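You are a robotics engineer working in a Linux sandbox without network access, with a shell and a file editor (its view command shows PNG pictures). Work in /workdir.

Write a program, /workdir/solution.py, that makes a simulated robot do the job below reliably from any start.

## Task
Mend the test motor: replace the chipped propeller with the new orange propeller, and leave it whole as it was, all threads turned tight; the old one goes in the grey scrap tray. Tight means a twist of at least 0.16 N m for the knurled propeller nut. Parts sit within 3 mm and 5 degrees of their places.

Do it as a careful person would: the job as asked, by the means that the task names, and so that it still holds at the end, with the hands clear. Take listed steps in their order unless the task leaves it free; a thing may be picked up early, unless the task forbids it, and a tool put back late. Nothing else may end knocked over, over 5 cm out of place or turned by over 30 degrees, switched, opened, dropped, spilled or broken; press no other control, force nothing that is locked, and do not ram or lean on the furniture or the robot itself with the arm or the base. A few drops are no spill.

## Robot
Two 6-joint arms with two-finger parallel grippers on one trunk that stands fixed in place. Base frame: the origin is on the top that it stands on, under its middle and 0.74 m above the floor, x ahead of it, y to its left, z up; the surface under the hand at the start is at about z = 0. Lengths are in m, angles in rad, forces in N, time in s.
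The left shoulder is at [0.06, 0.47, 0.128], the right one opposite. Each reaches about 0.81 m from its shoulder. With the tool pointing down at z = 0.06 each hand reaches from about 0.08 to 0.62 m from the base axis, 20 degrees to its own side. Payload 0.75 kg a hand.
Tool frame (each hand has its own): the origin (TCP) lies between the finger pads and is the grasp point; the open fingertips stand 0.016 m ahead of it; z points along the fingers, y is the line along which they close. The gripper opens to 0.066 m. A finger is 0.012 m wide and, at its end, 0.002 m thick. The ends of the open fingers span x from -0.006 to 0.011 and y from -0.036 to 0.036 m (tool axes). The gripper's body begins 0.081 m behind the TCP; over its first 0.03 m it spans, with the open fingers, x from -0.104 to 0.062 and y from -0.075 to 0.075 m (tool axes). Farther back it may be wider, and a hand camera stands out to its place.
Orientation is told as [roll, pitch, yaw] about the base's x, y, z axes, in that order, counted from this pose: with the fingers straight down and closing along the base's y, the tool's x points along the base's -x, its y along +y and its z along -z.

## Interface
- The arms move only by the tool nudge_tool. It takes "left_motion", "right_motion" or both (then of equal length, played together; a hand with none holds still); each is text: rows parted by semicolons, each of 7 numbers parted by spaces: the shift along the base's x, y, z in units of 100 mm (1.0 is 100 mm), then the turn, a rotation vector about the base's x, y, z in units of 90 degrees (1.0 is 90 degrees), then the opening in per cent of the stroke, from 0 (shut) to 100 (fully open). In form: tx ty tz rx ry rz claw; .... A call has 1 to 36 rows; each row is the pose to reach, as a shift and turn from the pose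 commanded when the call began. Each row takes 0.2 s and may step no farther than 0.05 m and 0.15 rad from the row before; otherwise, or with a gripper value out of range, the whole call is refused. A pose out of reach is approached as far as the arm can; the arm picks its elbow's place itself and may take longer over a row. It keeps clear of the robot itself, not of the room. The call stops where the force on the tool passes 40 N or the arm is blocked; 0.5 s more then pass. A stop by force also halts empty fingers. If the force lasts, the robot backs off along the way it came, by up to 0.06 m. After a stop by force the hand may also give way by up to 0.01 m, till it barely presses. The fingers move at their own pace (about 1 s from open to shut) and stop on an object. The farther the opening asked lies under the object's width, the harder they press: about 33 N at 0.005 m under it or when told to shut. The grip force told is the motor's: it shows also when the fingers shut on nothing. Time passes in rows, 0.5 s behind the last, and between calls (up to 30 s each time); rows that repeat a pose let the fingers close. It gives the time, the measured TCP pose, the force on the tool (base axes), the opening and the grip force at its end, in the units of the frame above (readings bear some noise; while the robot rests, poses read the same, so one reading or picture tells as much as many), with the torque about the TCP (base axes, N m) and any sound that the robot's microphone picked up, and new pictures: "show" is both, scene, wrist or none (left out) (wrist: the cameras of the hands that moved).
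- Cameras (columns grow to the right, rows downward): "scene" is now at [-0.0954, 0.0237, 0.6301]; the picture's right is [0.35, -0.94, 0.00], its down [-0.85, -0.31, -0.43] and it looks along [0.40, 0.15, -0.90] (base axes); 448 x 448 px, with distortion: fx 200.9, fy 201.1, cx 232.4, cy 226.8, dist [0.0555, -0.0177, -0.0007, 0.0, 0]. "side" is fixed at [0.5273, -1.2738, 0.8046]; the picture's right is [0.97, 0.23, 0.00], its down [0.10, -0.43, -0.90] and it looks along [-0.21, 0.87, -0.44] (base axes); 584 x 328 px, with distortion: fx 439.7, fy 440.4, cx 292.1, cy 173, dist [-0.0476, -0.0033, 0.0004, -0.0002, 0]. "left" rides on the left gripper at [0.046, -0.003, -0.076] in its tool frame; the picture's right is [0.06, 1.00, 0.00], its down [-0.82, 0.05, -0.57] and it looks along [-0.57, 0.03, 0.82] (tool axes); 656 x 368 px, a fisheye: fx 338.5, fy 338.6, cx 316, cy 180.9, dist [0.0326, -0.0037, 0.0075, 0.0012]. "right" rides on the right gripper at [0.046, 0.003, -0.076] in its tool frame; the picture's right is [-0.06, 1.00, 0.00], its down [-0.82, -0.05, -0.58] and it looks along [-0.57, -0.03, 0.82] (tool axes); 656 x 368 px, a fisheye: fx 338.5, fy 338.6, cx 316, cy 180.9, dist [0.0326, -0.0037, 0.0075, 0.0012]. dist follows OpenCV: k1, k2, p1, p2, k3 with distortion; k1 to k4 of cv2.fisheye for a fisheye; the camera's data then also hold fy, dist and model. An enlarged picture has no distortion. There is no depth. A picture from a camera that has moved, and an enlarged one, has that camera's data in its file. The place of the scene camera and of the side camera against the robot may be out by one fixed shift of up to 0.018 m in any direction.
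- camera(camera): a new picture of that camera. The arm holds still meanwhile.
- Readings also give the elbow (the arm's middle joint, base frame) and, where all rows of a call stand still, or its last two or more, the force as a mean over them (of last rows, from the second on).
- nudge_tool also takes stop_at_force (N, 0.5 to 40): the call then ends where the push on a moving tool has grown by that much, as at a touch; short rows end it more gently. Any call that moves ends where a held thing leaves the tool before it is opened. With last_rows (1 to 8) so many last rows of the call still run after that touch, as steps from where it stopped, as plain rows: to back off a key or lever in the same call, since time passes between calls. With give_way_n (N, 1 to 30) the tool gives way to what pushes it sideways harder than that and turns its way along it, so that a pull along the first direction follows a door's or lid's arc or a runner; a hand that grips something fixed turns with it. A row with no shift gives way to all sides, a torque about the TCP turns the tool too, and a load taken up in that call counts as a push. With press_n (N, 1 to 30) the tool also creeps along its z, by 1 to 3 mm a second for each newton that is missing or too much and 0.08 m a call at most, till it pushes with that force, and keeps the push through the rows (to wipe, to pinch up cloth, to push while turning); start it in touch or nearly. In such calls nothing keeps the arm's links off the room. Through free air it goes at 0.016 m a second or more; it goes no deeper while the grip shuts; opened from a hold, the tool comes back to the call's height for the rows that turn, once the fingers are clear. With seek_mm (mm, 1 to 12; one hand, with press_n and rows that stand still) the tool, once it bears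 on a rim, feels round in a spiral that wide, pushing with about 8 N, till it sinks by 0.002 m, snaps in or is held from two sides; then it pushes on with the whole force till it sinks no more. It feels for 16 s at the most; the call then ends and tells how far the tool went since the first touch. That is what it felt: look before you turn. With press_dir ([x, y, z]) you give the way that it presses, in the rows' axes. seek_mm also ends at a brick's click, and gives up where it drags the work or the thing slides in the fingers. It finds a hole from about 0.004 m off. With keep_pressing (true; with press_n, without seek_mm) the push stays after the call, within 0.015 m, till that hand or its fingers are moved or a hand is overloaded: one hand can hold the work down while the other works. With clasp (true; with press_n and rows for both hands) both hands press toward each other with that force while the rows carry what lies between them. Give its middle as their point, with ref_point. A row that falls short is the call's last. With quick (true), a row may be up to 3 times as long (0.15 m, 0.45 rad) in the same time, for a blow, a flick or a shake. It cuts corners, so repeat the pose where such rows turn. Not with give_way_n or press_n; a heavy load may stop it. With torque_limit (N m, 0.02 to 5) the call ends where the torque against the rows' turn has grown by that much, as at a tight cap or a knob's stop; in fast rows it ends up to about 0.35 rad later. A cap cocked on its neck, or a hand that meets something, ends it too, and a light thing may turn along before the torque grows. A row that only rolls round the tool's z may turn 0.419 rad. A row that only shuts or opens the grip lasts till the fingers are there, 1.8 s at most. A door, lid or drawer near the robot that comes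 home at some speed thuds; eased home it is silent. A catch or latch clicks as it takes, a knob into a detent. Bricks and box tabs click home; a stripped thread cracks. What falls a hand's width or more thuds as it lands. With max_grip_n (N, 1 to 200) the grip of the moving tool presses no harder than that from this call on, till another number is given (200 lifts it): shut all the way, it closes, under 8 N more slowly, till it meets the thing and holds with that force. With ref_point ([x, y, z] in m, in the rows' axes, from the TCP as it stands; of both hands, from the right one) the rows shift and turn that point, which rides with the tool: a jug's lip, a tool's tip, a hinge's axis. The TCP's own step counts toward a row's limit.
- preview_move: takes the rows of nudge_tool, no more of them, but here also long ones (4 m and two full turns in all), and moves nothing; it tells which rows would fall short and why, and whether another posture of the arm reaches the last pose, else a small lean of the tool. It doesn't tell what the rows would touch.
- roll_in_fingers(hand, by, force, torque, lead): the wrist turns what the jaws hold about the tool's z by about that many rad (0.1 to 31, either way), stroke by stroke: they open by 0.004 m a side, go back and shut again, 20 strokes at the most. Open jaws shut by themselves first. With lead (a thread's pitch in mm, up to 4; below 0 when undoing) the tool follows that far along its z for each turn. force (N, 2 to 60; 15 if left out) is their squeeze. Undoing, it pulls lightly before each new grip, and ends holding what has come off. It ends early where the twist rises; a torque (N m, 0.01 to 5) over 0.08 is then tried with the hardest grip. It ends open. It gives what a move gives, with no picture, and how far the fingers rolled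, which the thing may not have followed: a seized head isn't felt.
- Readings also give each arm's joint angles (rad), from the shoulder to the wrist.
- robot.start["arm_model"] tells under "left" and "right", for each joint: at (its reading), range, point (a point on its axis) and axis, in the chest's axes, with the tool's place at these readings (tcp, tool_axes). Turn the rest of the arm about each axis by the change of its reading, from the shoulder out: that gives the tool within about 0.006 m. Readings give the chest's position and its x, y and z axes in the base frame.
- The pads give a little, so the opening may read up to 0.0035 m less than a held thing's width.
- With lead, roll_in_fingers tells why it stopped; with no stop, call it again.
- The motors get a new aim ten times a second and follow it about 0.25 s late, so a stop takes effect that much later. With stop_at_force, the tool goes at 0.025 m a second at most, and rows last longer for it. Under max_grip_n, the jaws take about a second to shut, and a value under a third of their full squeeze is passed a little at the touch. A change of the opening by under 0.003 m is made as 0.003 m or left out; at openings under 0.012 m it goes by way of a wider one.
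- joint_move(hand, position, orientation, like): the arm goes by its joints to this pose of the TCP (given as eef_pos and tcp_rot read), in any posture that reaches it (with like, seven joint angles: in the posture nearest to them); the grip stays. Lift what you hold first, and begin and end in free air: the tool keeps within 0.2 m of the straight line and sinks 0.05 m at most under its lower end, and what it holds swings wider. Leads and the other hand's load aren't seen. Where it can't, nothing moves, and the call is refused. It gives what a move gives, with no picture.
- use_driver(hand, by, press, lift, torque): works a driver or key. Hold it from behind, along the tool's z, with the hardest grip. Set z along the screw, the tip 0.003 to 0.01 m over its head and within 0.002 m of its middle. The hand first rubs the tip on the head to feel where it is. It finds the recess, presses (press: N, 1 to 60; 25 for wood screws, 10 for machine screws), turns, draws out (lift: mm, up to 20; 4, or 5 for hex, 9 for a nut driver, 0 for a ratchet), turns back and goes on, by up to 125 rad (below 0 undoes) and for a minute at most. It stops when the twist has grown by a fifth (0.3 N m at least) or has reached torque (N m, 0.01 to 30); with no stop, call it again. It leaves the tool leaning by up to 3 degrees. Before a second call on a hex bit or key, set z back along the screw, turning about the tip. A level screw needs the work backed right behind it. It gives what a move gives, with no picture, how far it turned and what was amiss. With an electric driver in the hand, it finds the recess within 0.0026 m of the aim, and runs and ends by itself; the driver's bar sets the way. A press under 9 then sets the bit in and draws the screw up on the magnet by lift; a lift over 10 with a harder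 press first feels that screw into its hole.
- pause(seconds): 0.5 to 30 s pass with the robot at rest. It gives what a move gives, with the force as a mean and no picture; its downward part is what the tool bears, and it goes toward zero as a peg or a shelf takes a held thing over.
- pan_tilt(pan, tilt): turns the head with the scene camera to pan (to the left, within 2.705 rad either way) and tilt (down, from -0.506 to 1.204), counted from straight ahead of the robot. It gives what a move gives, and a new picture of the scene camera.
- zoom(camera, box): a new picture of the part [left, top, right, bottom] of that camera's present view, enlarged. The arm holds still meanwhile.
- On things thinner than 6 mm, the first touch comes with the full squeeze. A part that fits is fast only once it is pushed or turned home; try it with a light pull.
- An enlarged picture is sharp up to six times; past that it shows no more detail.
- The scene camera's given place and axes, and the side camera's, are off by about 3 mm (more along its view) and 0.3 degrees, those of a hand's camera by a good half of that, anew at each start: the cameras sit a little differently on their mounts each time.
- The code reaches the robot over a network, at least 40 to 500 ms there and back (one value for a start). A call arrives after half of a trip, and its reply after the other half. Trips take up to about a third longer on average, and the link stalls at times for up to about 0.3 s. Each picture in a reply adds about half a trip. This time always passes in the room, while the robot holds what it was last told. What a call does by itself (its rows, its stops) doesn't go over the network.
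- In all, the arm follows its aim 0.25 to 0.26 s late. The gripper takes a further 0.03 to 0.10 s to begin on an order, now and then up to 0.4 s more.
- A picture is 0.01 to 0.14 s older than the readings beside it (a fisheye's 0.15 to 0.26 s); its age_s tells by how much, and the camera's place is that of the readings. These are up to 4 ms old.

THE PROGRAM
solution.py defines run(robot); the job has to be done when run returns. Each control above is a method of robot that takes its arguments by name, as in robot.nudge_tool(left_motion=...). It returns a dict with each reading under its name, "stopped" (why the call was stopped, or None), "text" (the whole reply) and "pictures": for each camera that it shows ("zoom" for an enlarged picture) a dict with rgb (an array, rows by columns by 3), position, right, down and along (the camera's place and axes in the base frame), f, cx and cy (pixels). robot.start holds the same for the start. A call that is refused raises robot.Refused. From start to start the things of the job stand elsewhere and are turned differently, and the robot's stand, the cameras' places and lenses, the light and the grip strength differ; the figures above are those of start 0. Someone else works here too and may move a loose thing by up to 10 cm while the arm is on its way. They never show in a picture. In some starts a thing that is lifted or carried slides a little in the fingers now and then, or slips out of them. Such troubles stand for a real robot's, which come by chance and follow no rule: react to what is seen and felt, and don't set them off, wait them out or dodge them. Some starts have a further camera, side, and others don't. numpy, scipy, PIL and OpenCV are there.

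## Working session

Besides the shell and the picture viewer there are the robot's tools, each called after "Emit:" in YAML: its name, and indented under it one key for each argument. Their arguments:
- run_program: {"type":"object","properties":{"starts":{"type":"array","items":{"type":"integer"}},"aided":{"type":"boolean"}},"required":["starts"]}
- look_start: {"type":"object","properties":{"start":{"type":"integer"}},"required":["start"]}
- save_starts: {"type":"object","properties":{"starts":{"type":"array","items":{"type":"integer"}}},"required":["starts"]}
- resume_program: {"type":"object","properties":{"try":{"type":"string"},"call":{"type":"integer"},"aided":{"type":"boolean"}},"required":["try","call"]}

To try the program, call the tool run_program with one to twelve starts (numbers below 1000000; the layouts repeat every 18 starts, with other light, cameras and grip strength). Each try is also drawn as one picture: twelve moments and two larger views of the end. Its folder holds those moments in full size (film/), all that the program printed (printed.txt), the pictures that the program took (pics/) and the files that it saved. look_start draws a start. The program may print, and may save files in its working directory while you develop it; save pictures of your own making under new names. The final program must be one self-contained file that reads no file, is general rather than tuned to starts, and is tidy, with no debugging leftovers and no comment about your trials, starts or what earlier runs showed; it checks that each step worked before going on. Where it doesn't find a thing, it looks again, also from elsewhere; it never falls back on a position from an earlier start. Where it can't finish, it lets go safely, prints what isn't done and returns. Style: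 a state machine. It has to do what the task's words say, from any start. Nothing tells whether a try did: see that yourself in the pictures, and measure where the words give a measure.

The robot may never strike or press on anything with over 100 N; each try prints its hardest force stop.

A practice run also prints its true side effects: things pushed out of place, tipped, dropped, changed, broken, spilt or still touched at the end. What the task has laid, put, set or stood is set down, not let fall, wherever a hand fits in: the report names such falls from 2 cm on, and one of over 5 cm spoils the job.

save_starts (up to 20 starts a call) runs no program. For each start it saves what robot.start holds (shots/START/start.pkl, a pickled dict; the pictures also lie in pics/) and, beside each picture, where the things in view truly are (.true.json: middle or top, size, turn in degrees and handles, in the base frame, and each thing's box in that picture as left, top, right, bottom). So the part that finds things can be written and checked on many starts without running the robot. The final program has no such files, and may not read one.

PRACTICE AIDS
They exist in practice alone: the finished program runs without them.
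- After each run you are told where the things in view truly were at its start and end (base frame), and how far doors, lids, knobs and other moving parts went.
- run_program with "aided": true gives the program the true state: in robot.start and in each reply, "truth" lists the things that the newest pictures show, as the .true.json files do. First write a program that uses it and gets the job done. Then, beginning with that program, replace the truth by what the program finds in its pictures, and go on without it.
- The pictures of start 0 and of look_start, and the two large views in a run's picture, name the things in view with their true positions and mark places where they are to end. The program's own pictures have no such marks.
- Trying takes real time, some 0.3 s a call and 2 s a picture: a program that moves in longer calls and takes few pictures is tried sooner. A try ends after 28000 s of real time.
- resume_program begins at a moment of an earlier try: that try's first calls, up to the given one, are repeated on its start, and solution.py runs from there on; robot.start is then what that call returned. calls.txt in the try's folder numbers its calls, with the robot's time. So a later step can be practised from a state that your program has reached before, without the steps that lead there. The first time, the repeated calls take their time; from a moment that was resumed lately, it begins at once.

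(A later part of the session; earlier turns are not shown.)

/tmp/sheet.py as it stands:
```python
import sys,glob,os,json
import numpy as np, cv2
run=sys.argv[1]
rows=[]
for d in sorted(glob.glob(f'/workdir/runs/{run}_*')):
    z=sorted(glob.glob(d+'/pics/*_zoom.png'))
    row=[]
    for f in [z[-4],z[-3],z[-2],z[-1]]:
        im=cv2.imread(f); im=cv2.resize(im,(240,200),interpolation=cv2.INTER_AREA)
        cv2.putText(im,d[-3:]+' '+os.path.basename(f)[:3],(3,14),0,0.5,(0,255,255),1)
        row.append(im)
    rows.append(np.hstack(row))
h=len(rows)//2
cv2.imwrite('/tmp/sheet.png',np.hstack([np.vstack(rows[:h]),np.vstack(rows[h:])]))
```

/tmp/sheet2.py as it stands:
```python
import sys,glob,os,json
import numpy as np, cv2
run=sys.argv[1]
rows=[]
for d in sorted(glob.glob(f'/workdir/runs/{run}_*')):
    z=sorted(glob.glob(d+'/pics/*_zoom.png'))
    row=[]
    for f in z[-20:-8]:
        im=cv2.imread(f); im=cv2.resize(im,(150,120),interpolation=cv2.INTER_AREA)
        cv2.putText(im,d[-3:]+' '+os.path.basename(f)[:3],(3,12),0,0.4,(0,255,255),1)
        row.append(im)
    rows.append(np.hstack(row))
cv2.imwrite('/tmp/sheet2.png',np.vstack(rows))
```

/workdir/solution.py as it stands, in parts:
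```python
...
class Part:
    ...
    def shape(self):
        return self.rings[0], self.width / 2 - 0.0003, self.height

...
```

View /tmp/mont.png

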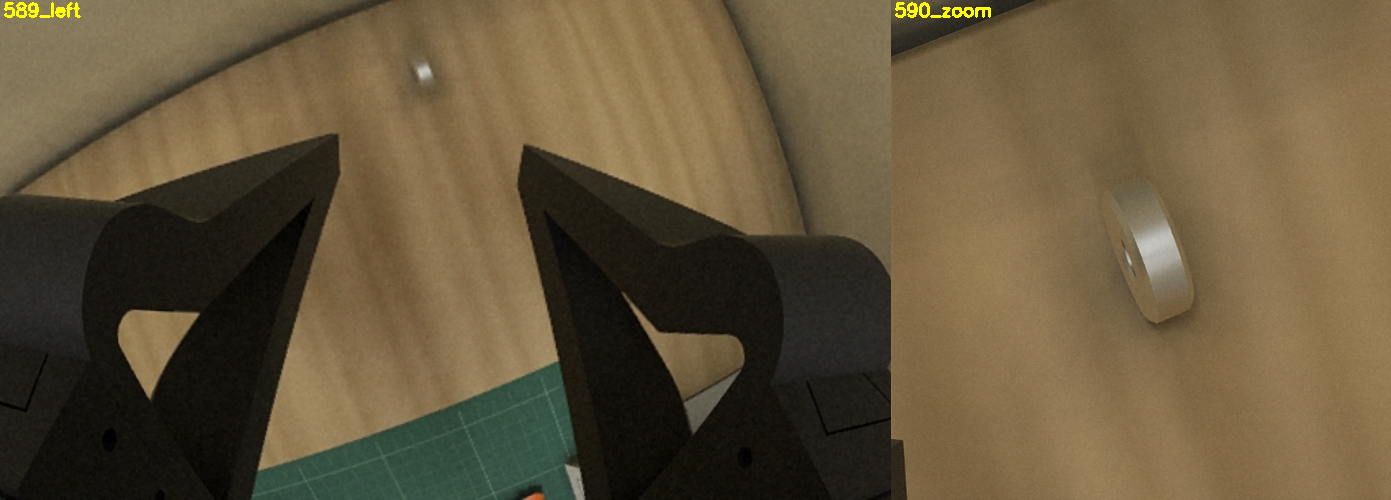

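Emit:
run_program:
  starts: [3018,3019,3020,3021,3022,3023]

```text
start 3018: the program ran to its end; ended at 723 s after 562 calls; force stops 0; side effects: none; picture: runs/089_start3018/film.png
truly, at the start (base frame, m): motor test stand middle [0.375, 0.141, 0.061], turned -92.0 degrees; orange propeller middle [0.365, 0.355, 0.006], turned -48.0 degrees; white spinner cone middle [0.375, 0.141, 0.115], turned -92.0 degrees; chipped propeller middle [0.375, 0.151, 0.083], turned -92.0 degrees; scrap top [0.229, -0.085, 0.004], turned -66.0 degrees; white plug middle [0.374, -0.447, 0.006], turned -90.0 degrees; red plug middle [0.378, -0.493, 0.006], turned -90.0 degrees; white plug middle [0.374, -0.343, 0.006], turned -90.0 degrees; white lead middle [0.279, -0.395, 0.002]; purple hard-case pack middle [0.472, -0.625, 0.028], turned -90.0 degrees; yellow plug middle [0.355, -0.29, 0.006], turned -90.0 degrees; yellow supply lead middle [0.316, -0.251, 0.003]
truly, at the end (base frame, m): motor test stand middle [0.375, 0.141, 0.061], turned -92.0 degrees; orange propeller middle [0.375, 0.141, 0.083], turned 89.0 degrees; white spinner cone middle [0.375, 0.141, 0.115], turned -102.0 degrees; chipped propeller middle [0.239, -0.082, 0.01], turned -155.0 degrees; scrap top [0.229, -0.085, 0.004], turned -66.0 degrees; white plug middle [0.374, -0.447, 0.006], turned -90.0 degrees; red plug middle [0.378, -0.493, 0.006], turned -90.0 degrees; white plug middle [0.374, -0.343, 0.006], turned -90.0 degrees; white lead middle [0.279, -0.395, 0.002]; purple hard-case pack middle [0.472, -0.625, 0.028], turned -90.0 degrees; yellow plug middle [0.355, -0.29, 0.006], turned -90.0 degrees; yellow supply lead middle [0.316, -0.251, 0.003]
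The motor is mended.

start 3019: the program ran to its end; ended at 804 s after 595 calls; force stops 0; side effects: none; picture: runs/089_start3019/film.png
truly, at the start (base frame, m): motor test stand middle [0.326, 0.129, 0.061], turned -97.0 degrees; orange propeller middle [0.274, 0.304, 0.006], turned 30.0 degrees; white spinner cone middle [0.326, 0.129, 0.115], turned -97.0 degrees; chipped propeller middle [0.327, 0.139, 0.083], turned -97.0 degrees; scrap top [0.277, -0.07, 0.004], turned -73.0 degrees; grey scrap tray middle [0.277, -0.07, 0.011], turned -73.0 degrees; yellow supply lead middle [0.316, -0.251, 0.003]; yellow plug middle [0.355, -0.29, 0.006], turned -90.0 degrees; leaflet middle [0.618, 0.117, 0.133], turned -87.0 degrees; white plug middle [0.374, -0.343, 0.006], turned -90.0 degrees; white lead middle [0.279, -0.395, 0.002]
truly, at the end (base frame, m): motor test stand middle [0.326, 0.129, 0.061], turned -97.0 degrees; orange propeller middle [0.327, 0.129, 0.083], turned -97.0 degrees; white spinner cone middle [0.326, 0.129, 0.115], turned -163.0 degrees; chipped propeller middle [0.287, -0.07, 0.01], turned -162.0 degrees; scrap top [0.277, -0.069, 0.004], turned -73.0 degrees; white lead middle [0.279, -0.395, 0.002]; white plug middle [0.374, -0.447, 0.006], turned -90.0 degrees; red plug middle [0.378, -0.493, 0.006], turned -90.0 degrees; white plug middle [0.374, -0.343, 0.006], turned -90.0 degrees; yellow plug middle [0.355, -0.29, 0.006], turned -90.0 degrees; yellow supply lead middle [0.316, -0.251, 0.003]; purple hard-case pack middle [0.472, -0.625, 0.028], turned -90.0 degrees
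The motor is mended.

start 3020: the program ran to its end; ended at 902 s after 792 calls; force stops 0; side effects: none; picture: runs/089_start3020/film.png
truly, at the start (base frame, m): motor test stand middle [0.411, 0.073, 0.061], turned -110.0 degrees; orange propeller middle [0.337, 0.238, 0.006], turned -176.0 degrees; white spinner cone middle [0.411, 0.073, 0.115], turned -110.0 degrees; chipped propeller middle [0.414, 0.082, 0.083], turned -110.0 degrees; scrap top [0.285, -0.098, 0.004], turned -77.0 degrees; grey scrap tray middle [0.285, -0.098, 0.011], turned -77.0 degrees; yellow supply lead middle [0.316, -0.25, 0.003]; yellow plug middle [0.355, -0.29, 0.006], turned -90.0 degrees; leaflet middle [0.624, -0.004, 0.133], turned -88.0 degrees; white plug middle [0.375, -0.343, 0.006], turned -90.0 degrees; white lead middle [0.279, -0.395, 0.002]; white plug middle [0.375, -0.447, 0.006], turned -90.0 degrees
truly, at the end (base frame, m): motor test stand middle [0.41, 0.074, 0.061], turned -110.0 degrees; orange propeller middle [0.41, 0.073, 0.083], turned 70.0 degrees; white spinner cone middle [0.41, 0.074, 0.115], turned -108.0 degrees; chipped propeller middle [0.274, -0.105, 0.01], turned 14.0 degrees; scrap top [0.285, -0.098, 0.004], turned -77.0 degrees; white lead middle [0.279, -0.395, 0.002]; white plug middle [0.375, -0.447, 0.006], turned -90.0 degrees; red plug middle [0.378, -0.493, 0.006], turned -90.0 degrees; white plug middle [0.375, -0.343, 0.006], turned -90.0 degrees; yellow plug middle [0.355, -0.29, 0.006], turned -90.0 degrees; yellow supply lead middle [0.316, -0.25, 0.003]; purple hard-case pack middle [0.472, -0.625, 0.028], turned -90.0 degrees; grey scrap tray middle [0.285, -0.098, 0.011], turned -77.0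 degrees
The new propeller is not straight, so it has to come off again.
PICK_UP (nut): a move was stopped (stopped in row 6 (left hand): the held thing left the tool; the commanded pose is now the measured one)
PICK_UP (nut): it is not where it was
PICK_UP (nut): a move was stopped (stopped in row 7 (left hand): the held thing left the tool; the commanded pose is now the measured one)
The motor is mended.

start 3021: the program ran to its end; ended at 958 s after 618 calls; force stops 0; side effects: none; picture: runs/089_start3021/film.png
truly, at the start (base frame, m): motor test stand middle [0.382, 0.099, 0.061], turned -67.0 degrees; orange propeller middle [0.33, 0.285, 0.006], turned 151.0 degrees; white spinner cone middle [0.382, 0.099, 0.115], turned -67.0 degrees; chipped propeller middle [0.379, 0.108, 0.083], turned -67.0 degrees; scrap top [0.263, -0.123, 0.004], turned -76.0 degrees; grey scrap tray middle [0.263, -0.123, 0.011], turned -76.0 degrees; yellow supply lead middle [0.316, -0.251, 0.003]; yellow plug middle [0.355, -0.29, 0.006], turned -90.0 degrees; white plug middle [0.374, -0.343, 0.006], turned -90.0 degrees; leaflet middle [0.618, 0.097, 0.133], turned -86.0 degrees; white lead middle [0.279, -0.395, 0.002]; white plug middle [0.374, -0.447, 0.006], turned -90.0 degrees
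truly, at the end (base frame, m): motor test stand middle [0.382, 0.099, 0.061], turned -67.0 degrees; orange propeller middle [0.383, 0.098, 0.083], turned -67.0 degrees; white spinner cone middle [0.382, 0.099, 0.115], turned -66.0 degrees; chipped propeller middle [0.276, -0.122, 0.01], turned -164.0 degrees; scrap top [0.263, -0.121, 0.004], turned -76.0 degrees; white lead middle [0.279, -0.395, 0.002]; white plug middle [0.374, -0.447, 0.006], turned -90.0 degrees; red plug middle [0.378, -0.493, 0.006], turned -90.0 degrees; white plug middle [0.374, -0.343, 0.006], turned -90.0 degrees; yellow plug middle [0.355, -0.29, 0.006], turned -90.0 degrees; yellow supply lead middle [0.316, -0.251, 0.003]; purple hard-case pack middle [0.472, -0.625, 0.028], turned -90.0 degrees; grey scrap tray middle [0.263, -0.121, 0.011], turned -76.0 degrees
The motor is mended.

start 3022: the program ran to its end; ended at 739 s after 578 calls; force stops 0; side effects: none; picture: runs/089_start3022/film.png
truly, at the start (base frame, m): motor test stand middle [0.348, 0.085, 0.061], turned -90.0 degrees; orange propeller middle [0.346, 0.27, 0.006], turned 148.0 degrees; white spinner cone middle [0.348, 0.085, 0.115], turned -90.0 degrees; chipped propeller middle [0.348, 0.094, 0.083], turned -90.0 degrees; scrap top [0.265, -0.099, 0.004], turned -92.0 degrees; grey scrap tray middle [0.265, -0.099, 0.011], turned -92.0 degrees; yellow supply lead middle [0.316, -0.251, 0.003]; yellow plug middle [0.355, -0.29, 0.006], turned -90.0 degrees; leaflet middle [0.612, 0.149, 0.133], turned -93.0 degrees; white plug middle [0.374, -0.343, 0.006], turned -90.0 degrees; white lead middle [0.279, -0.395, 0.002]
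truly, at the end (base frame, m): motor test stand middle [0.347, 0.085, 0.061], turned -90.0 degrees; orange propeller middle [0.347, 0.084, 0.083], turned -90.0 degrees; white spinner cone middle [0.347, 0.085, 0.115], turned -89.0 degrees; chipped propeller middle [0.276, -0.101, 0.01], turned -179.0 degrees; scrap top [0.265, -0.099, 0.004], turned -92.0 degrees; white lead middle [0.279, -0.395, 0.002]; white plug middle [0.374, -0.447, 0.006], turned -90.0 degrees; red plug middle [0.378, -0.493, 0.006], turned -90.0 degrees; white plug middle [0.374, -0.343, 0.006], turned -90.0 degrees; yellow plug middle [0.355, -0.29, 0.006], turned -90.0 degrees; yellow supply lead middle [0.316, -0.251, 0.003]; purple hard-case pack middle [0.472, -0.625, 0.028], turned -90.0 degrees; grey scrap tray middle [0.265, -0.099, 0.011], turned -92.0 degrees
The motor is mended.

start 3023: the program ran to its end; ended at 714 s after 569 calls; force stops 0; side effects: none; picture: runs/089_start3023/film.png
truly, at the start (base frame, m): motor test stand middle [0.265, 0.255, 0.061], turned -146.0 degrees; orange propeller middle [0.412, 0.281, 0.006], turned 99.0 degrees; white spinner cone middle [0.265, 0.255, 0.115], turned -146.0 degrees; chipped propeller middle [0.273, 0.26, 0.083], turned -146.0 degrees; scrap top [0.342, 0.029, 0.004], turned -102.0 degrees; purple hard-case pack middle [0.472, -0.525, 0.028], turned -90.0 degrees; red plug middle [0.378, -0.393, 0.006], turned -90.0 degrees; white plug middle [0.374, -0.347, 0.006], turned -90.0 degrees; white lead middle [0.279, -0.295, 0.002]; white plug middle [0.374, -0.243, 0.006], turned -90.0 degrees; yellow plug middle [0.355, -0.19, 0.006], turned -90.0 degrees; yellow supply lead middle [0.316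, -0.151, 0.003]; green receiver battery middle [0.358, -0.85, 0.015], turned -6.0 degrees; leaflet middle [0.617, 0.147, 0.133], turned -90.0 degrees
truly, at the end (base frame, m): motor test stand middle [0.265, 0.255, 0.061], turned -146.0 degrees; orange propeller middle [0.265, 0.255, 0.083], turned 34.0 degrees; white spinner cone middle [0.265, 0.255, 0.115], turned -147.0 degrees; chipped propeller middle [0.349, 0.023, 0.01], turned 167.0 degrees; scrap top [0.342, 0.029, 0.004], turned -102.0 degrees; purple hard-case pack middle [0.472, -0.525, 0.028], turned -90.0 degrees; red plug middle [0.378, -0.393, 0.006], turned -90.0 degrees; white plug middle [0.374, -0.347, 0.006], turned -90.0 degrees; white lead middle [0.279, -0.295, 0.002]; white plug middle [0.374, -0.243, 0.006], turned -90.0 degrees; yellow plug middle [0.355, -0.19, 0.006], turned -90.0 degrees; yellow supply lead middle [0.316, -0.151, 0.003]; green receiver battery middle [0.358, -0.85, 0.015], turned -6.0 degrees
The motor is mended.
```

```bash
cd /workdir; cp /tmp/sheet2.png /tmp/sheet2_087.png; python3 /tmp/sheet.py 089; python3 /tmp/sheet2.py 089; python3 - <<'P'
import cv2,numpy as np
a,b=cv2.imread('/tmp/sheet.png'),cv2.imread('/tmp/sheet2.png')
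b=cv2.resize(b,(a.shape[1],int(b.shape[0]*a.shape[1]/b.shape[1])))
cv2.imwrite('/tmp/both.png',np.vstack([a,b]))
P
cmp solution.py runs/089_start3018/solution.py && cmp solution.py dev/final_v6.py && echo same; grep -n -E "^import|^from" solution.py; grep -n -i -E "trial|start [0-9]|debug|TODO" solution.py; sed -n 1,8p solution.py
```

```text
same
6:import math
7:from collections import Counter
8:from contextlib import suppress
9:from dataclasses import dataclass, replace
10:from enum import Enum, auto
11:from functools import cache
13:import cv2
14:import numpy as np
15:from scipy.spatial.transform import Rotation
"""Replace the chipped propeller of the test motor, with the left arm.

The grid of the cutting mat tells where the hand's camera truly is, so all places
are kept in the frame of that grid.  Lengths are in m, angles in rad, forces in N.
"""
import math
from collections import Counter
from contextlib import suppress
```

View /tmp/both.png

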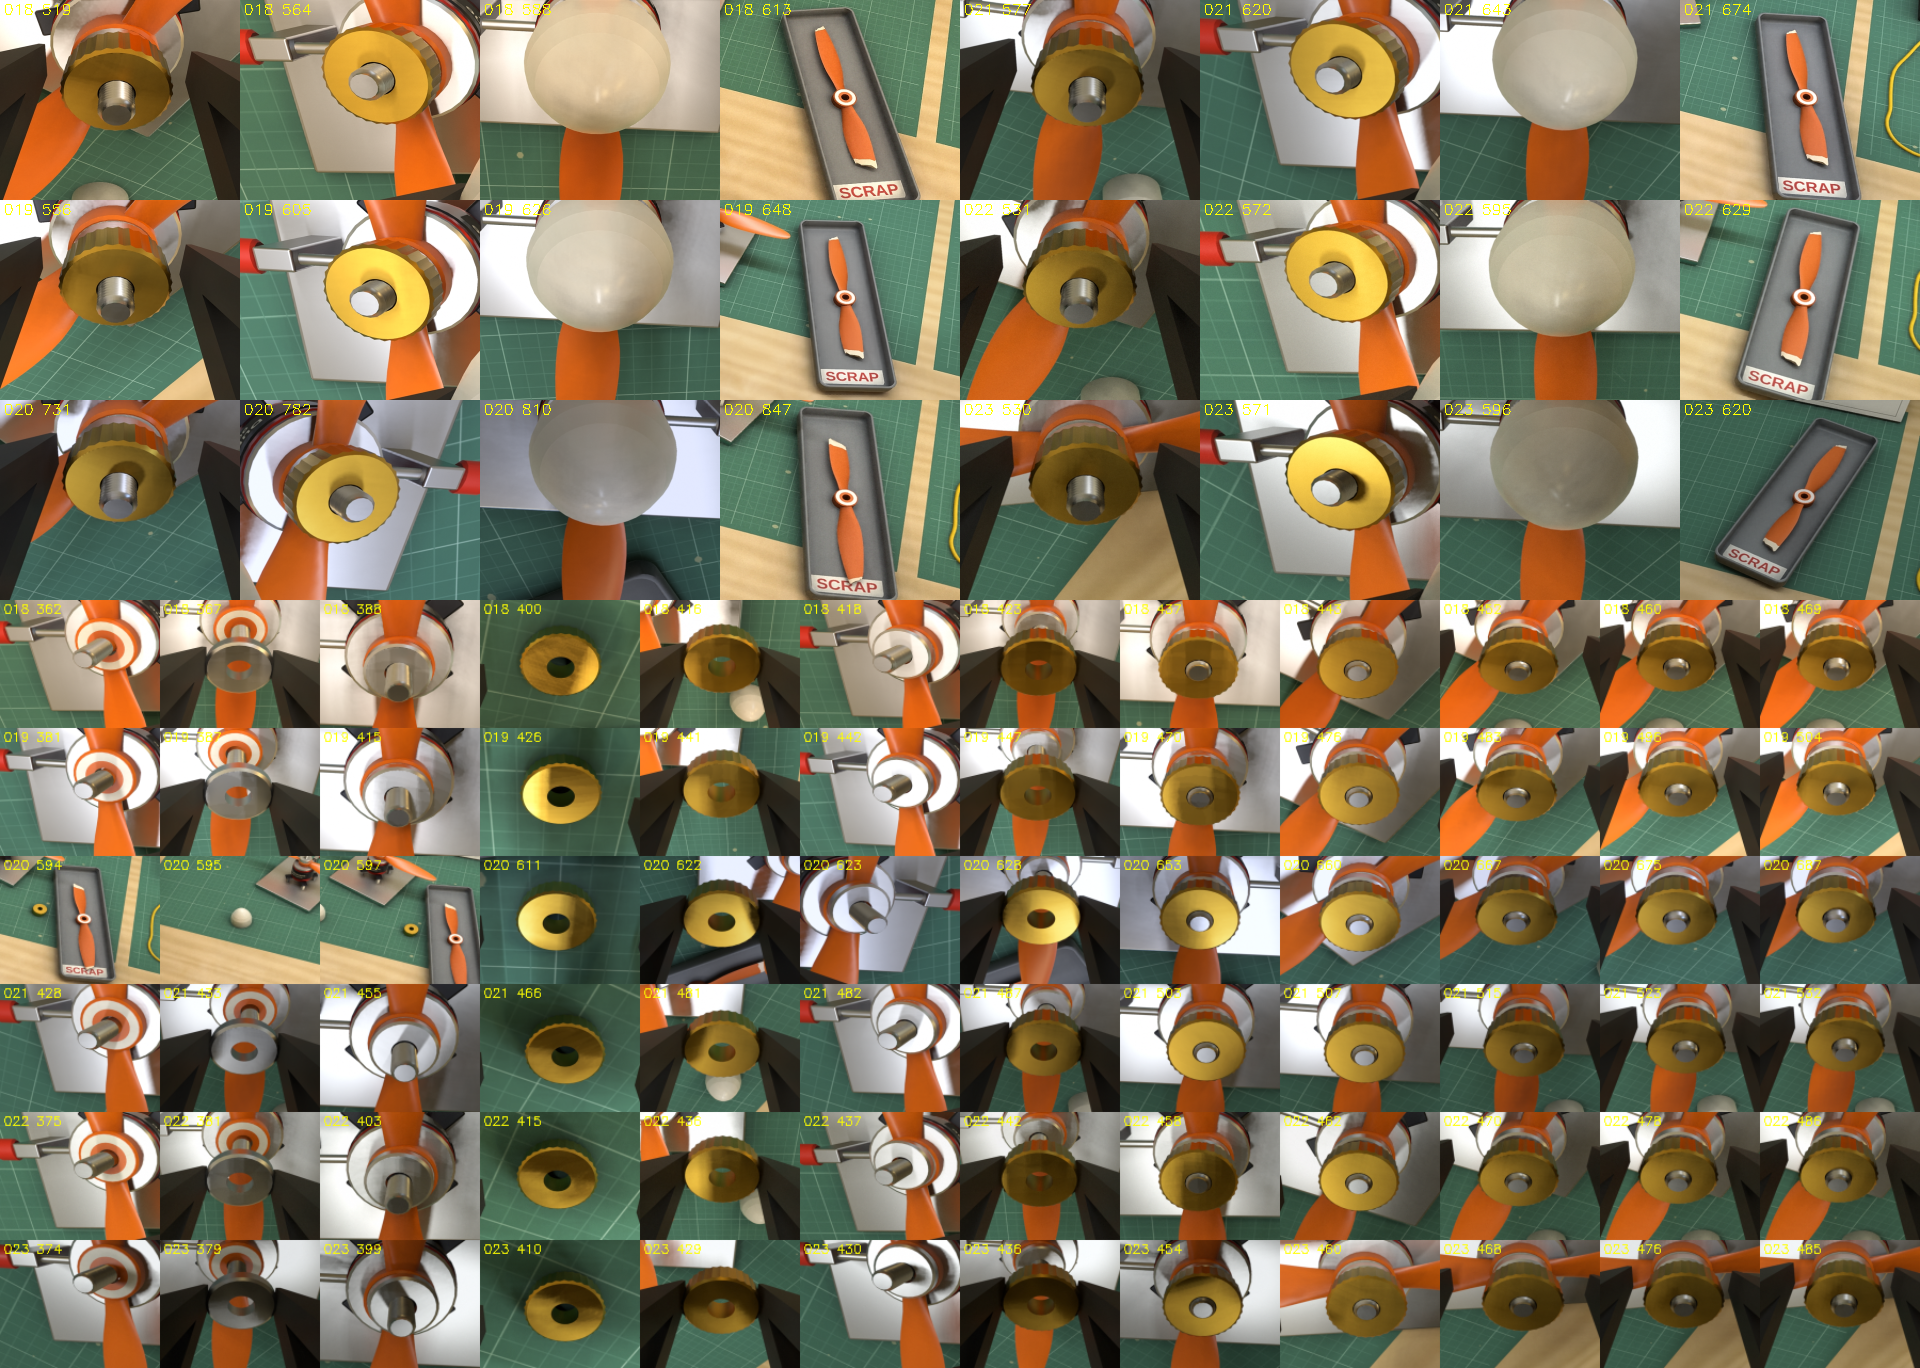

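View /tmp/sheet2_087.png

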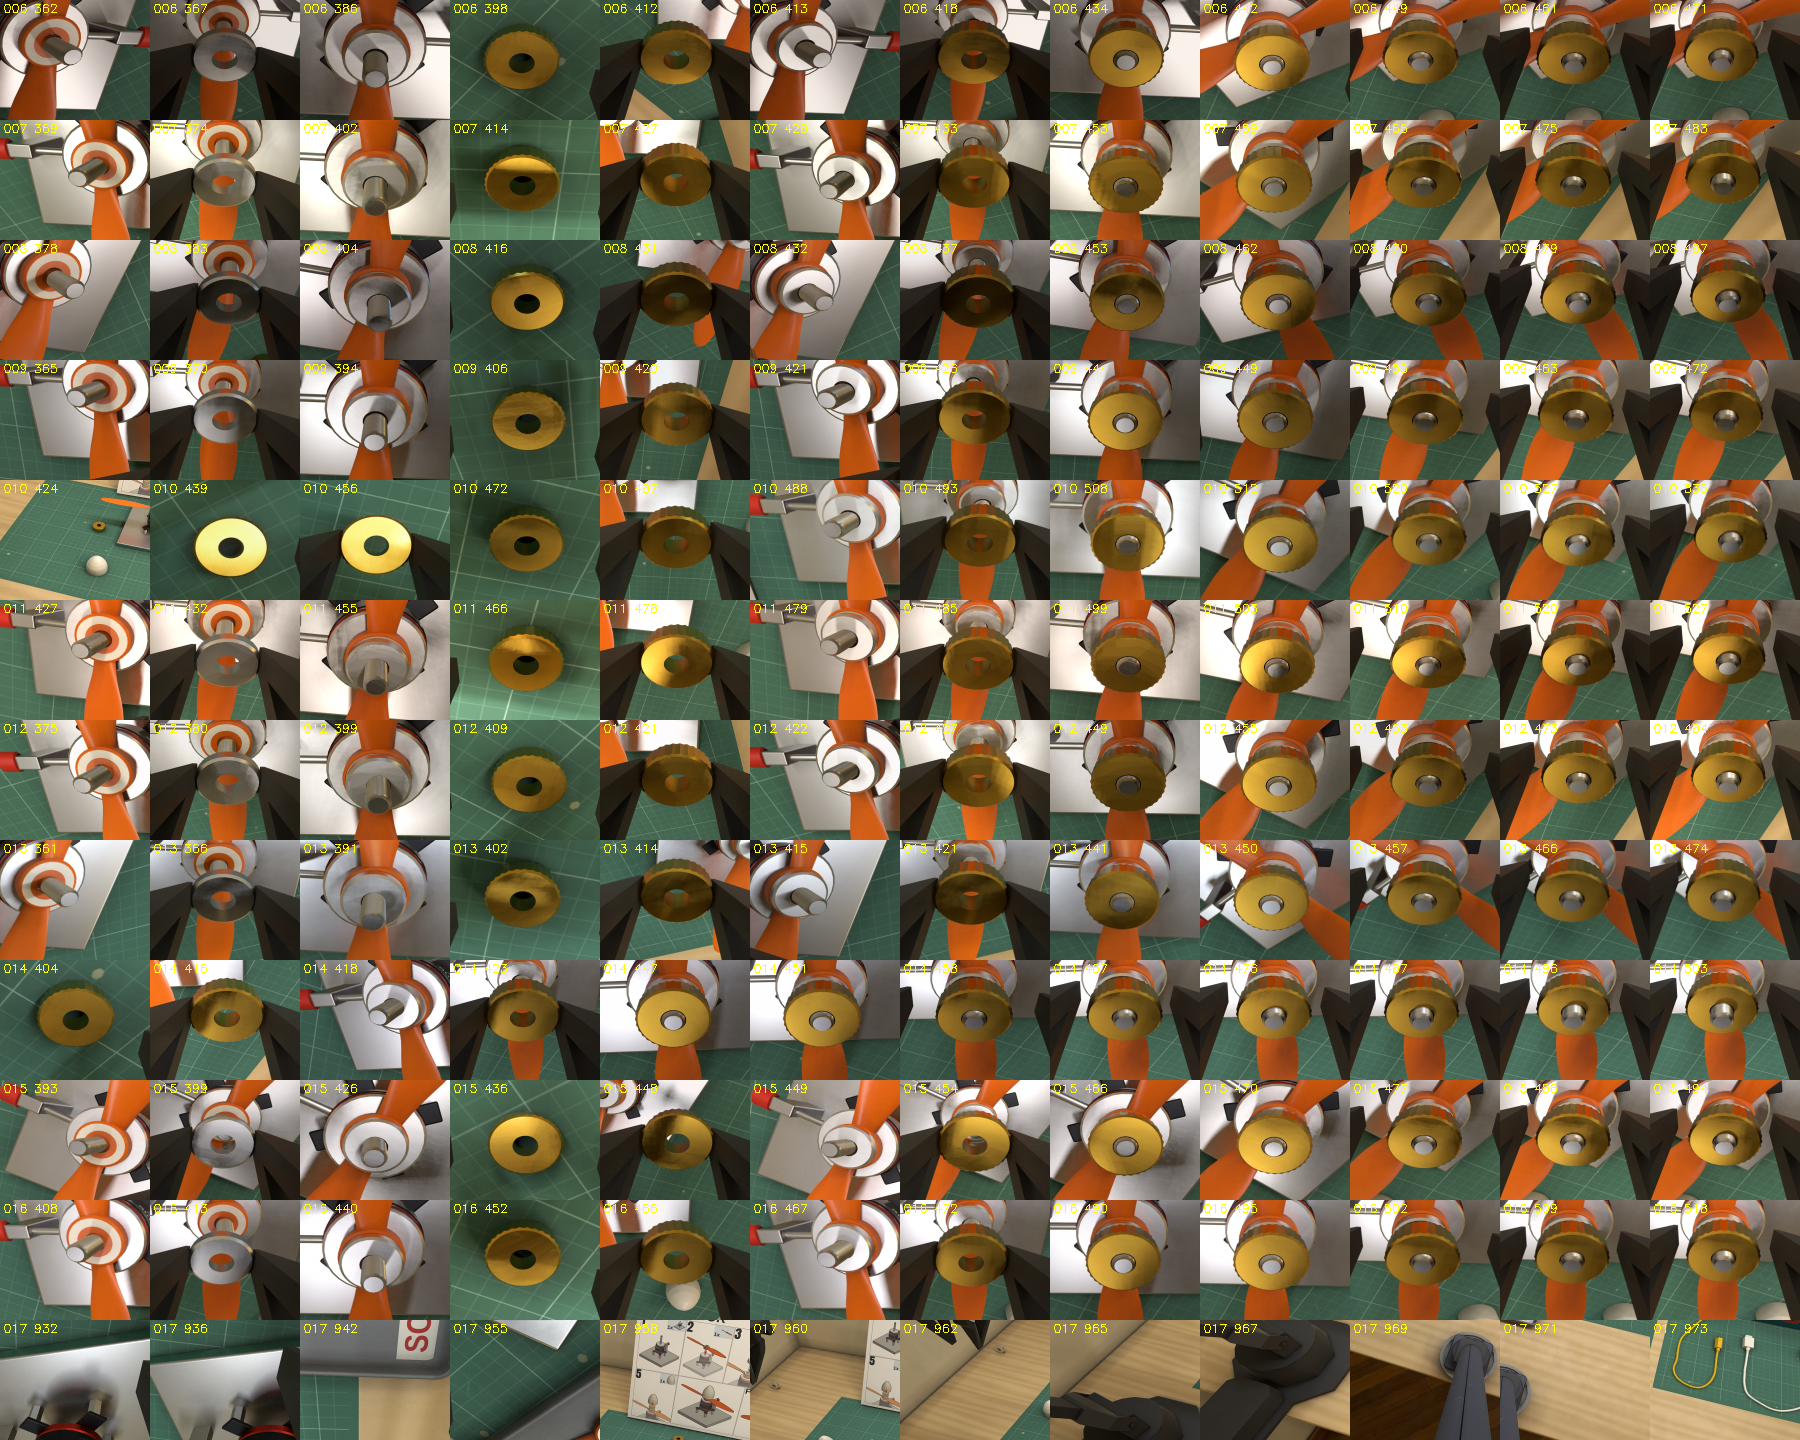

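```bash
cd /workdir && cmp solution.py dev/final_v6.py && echo same && python3 -m py_compile solution.py && echo compiles && wc -l solution.py && grep -nE "open\(|pickle|truth|imwrite|\.save\(" solution.py | head
```

```text
same
compiles
2042 solution.py
```

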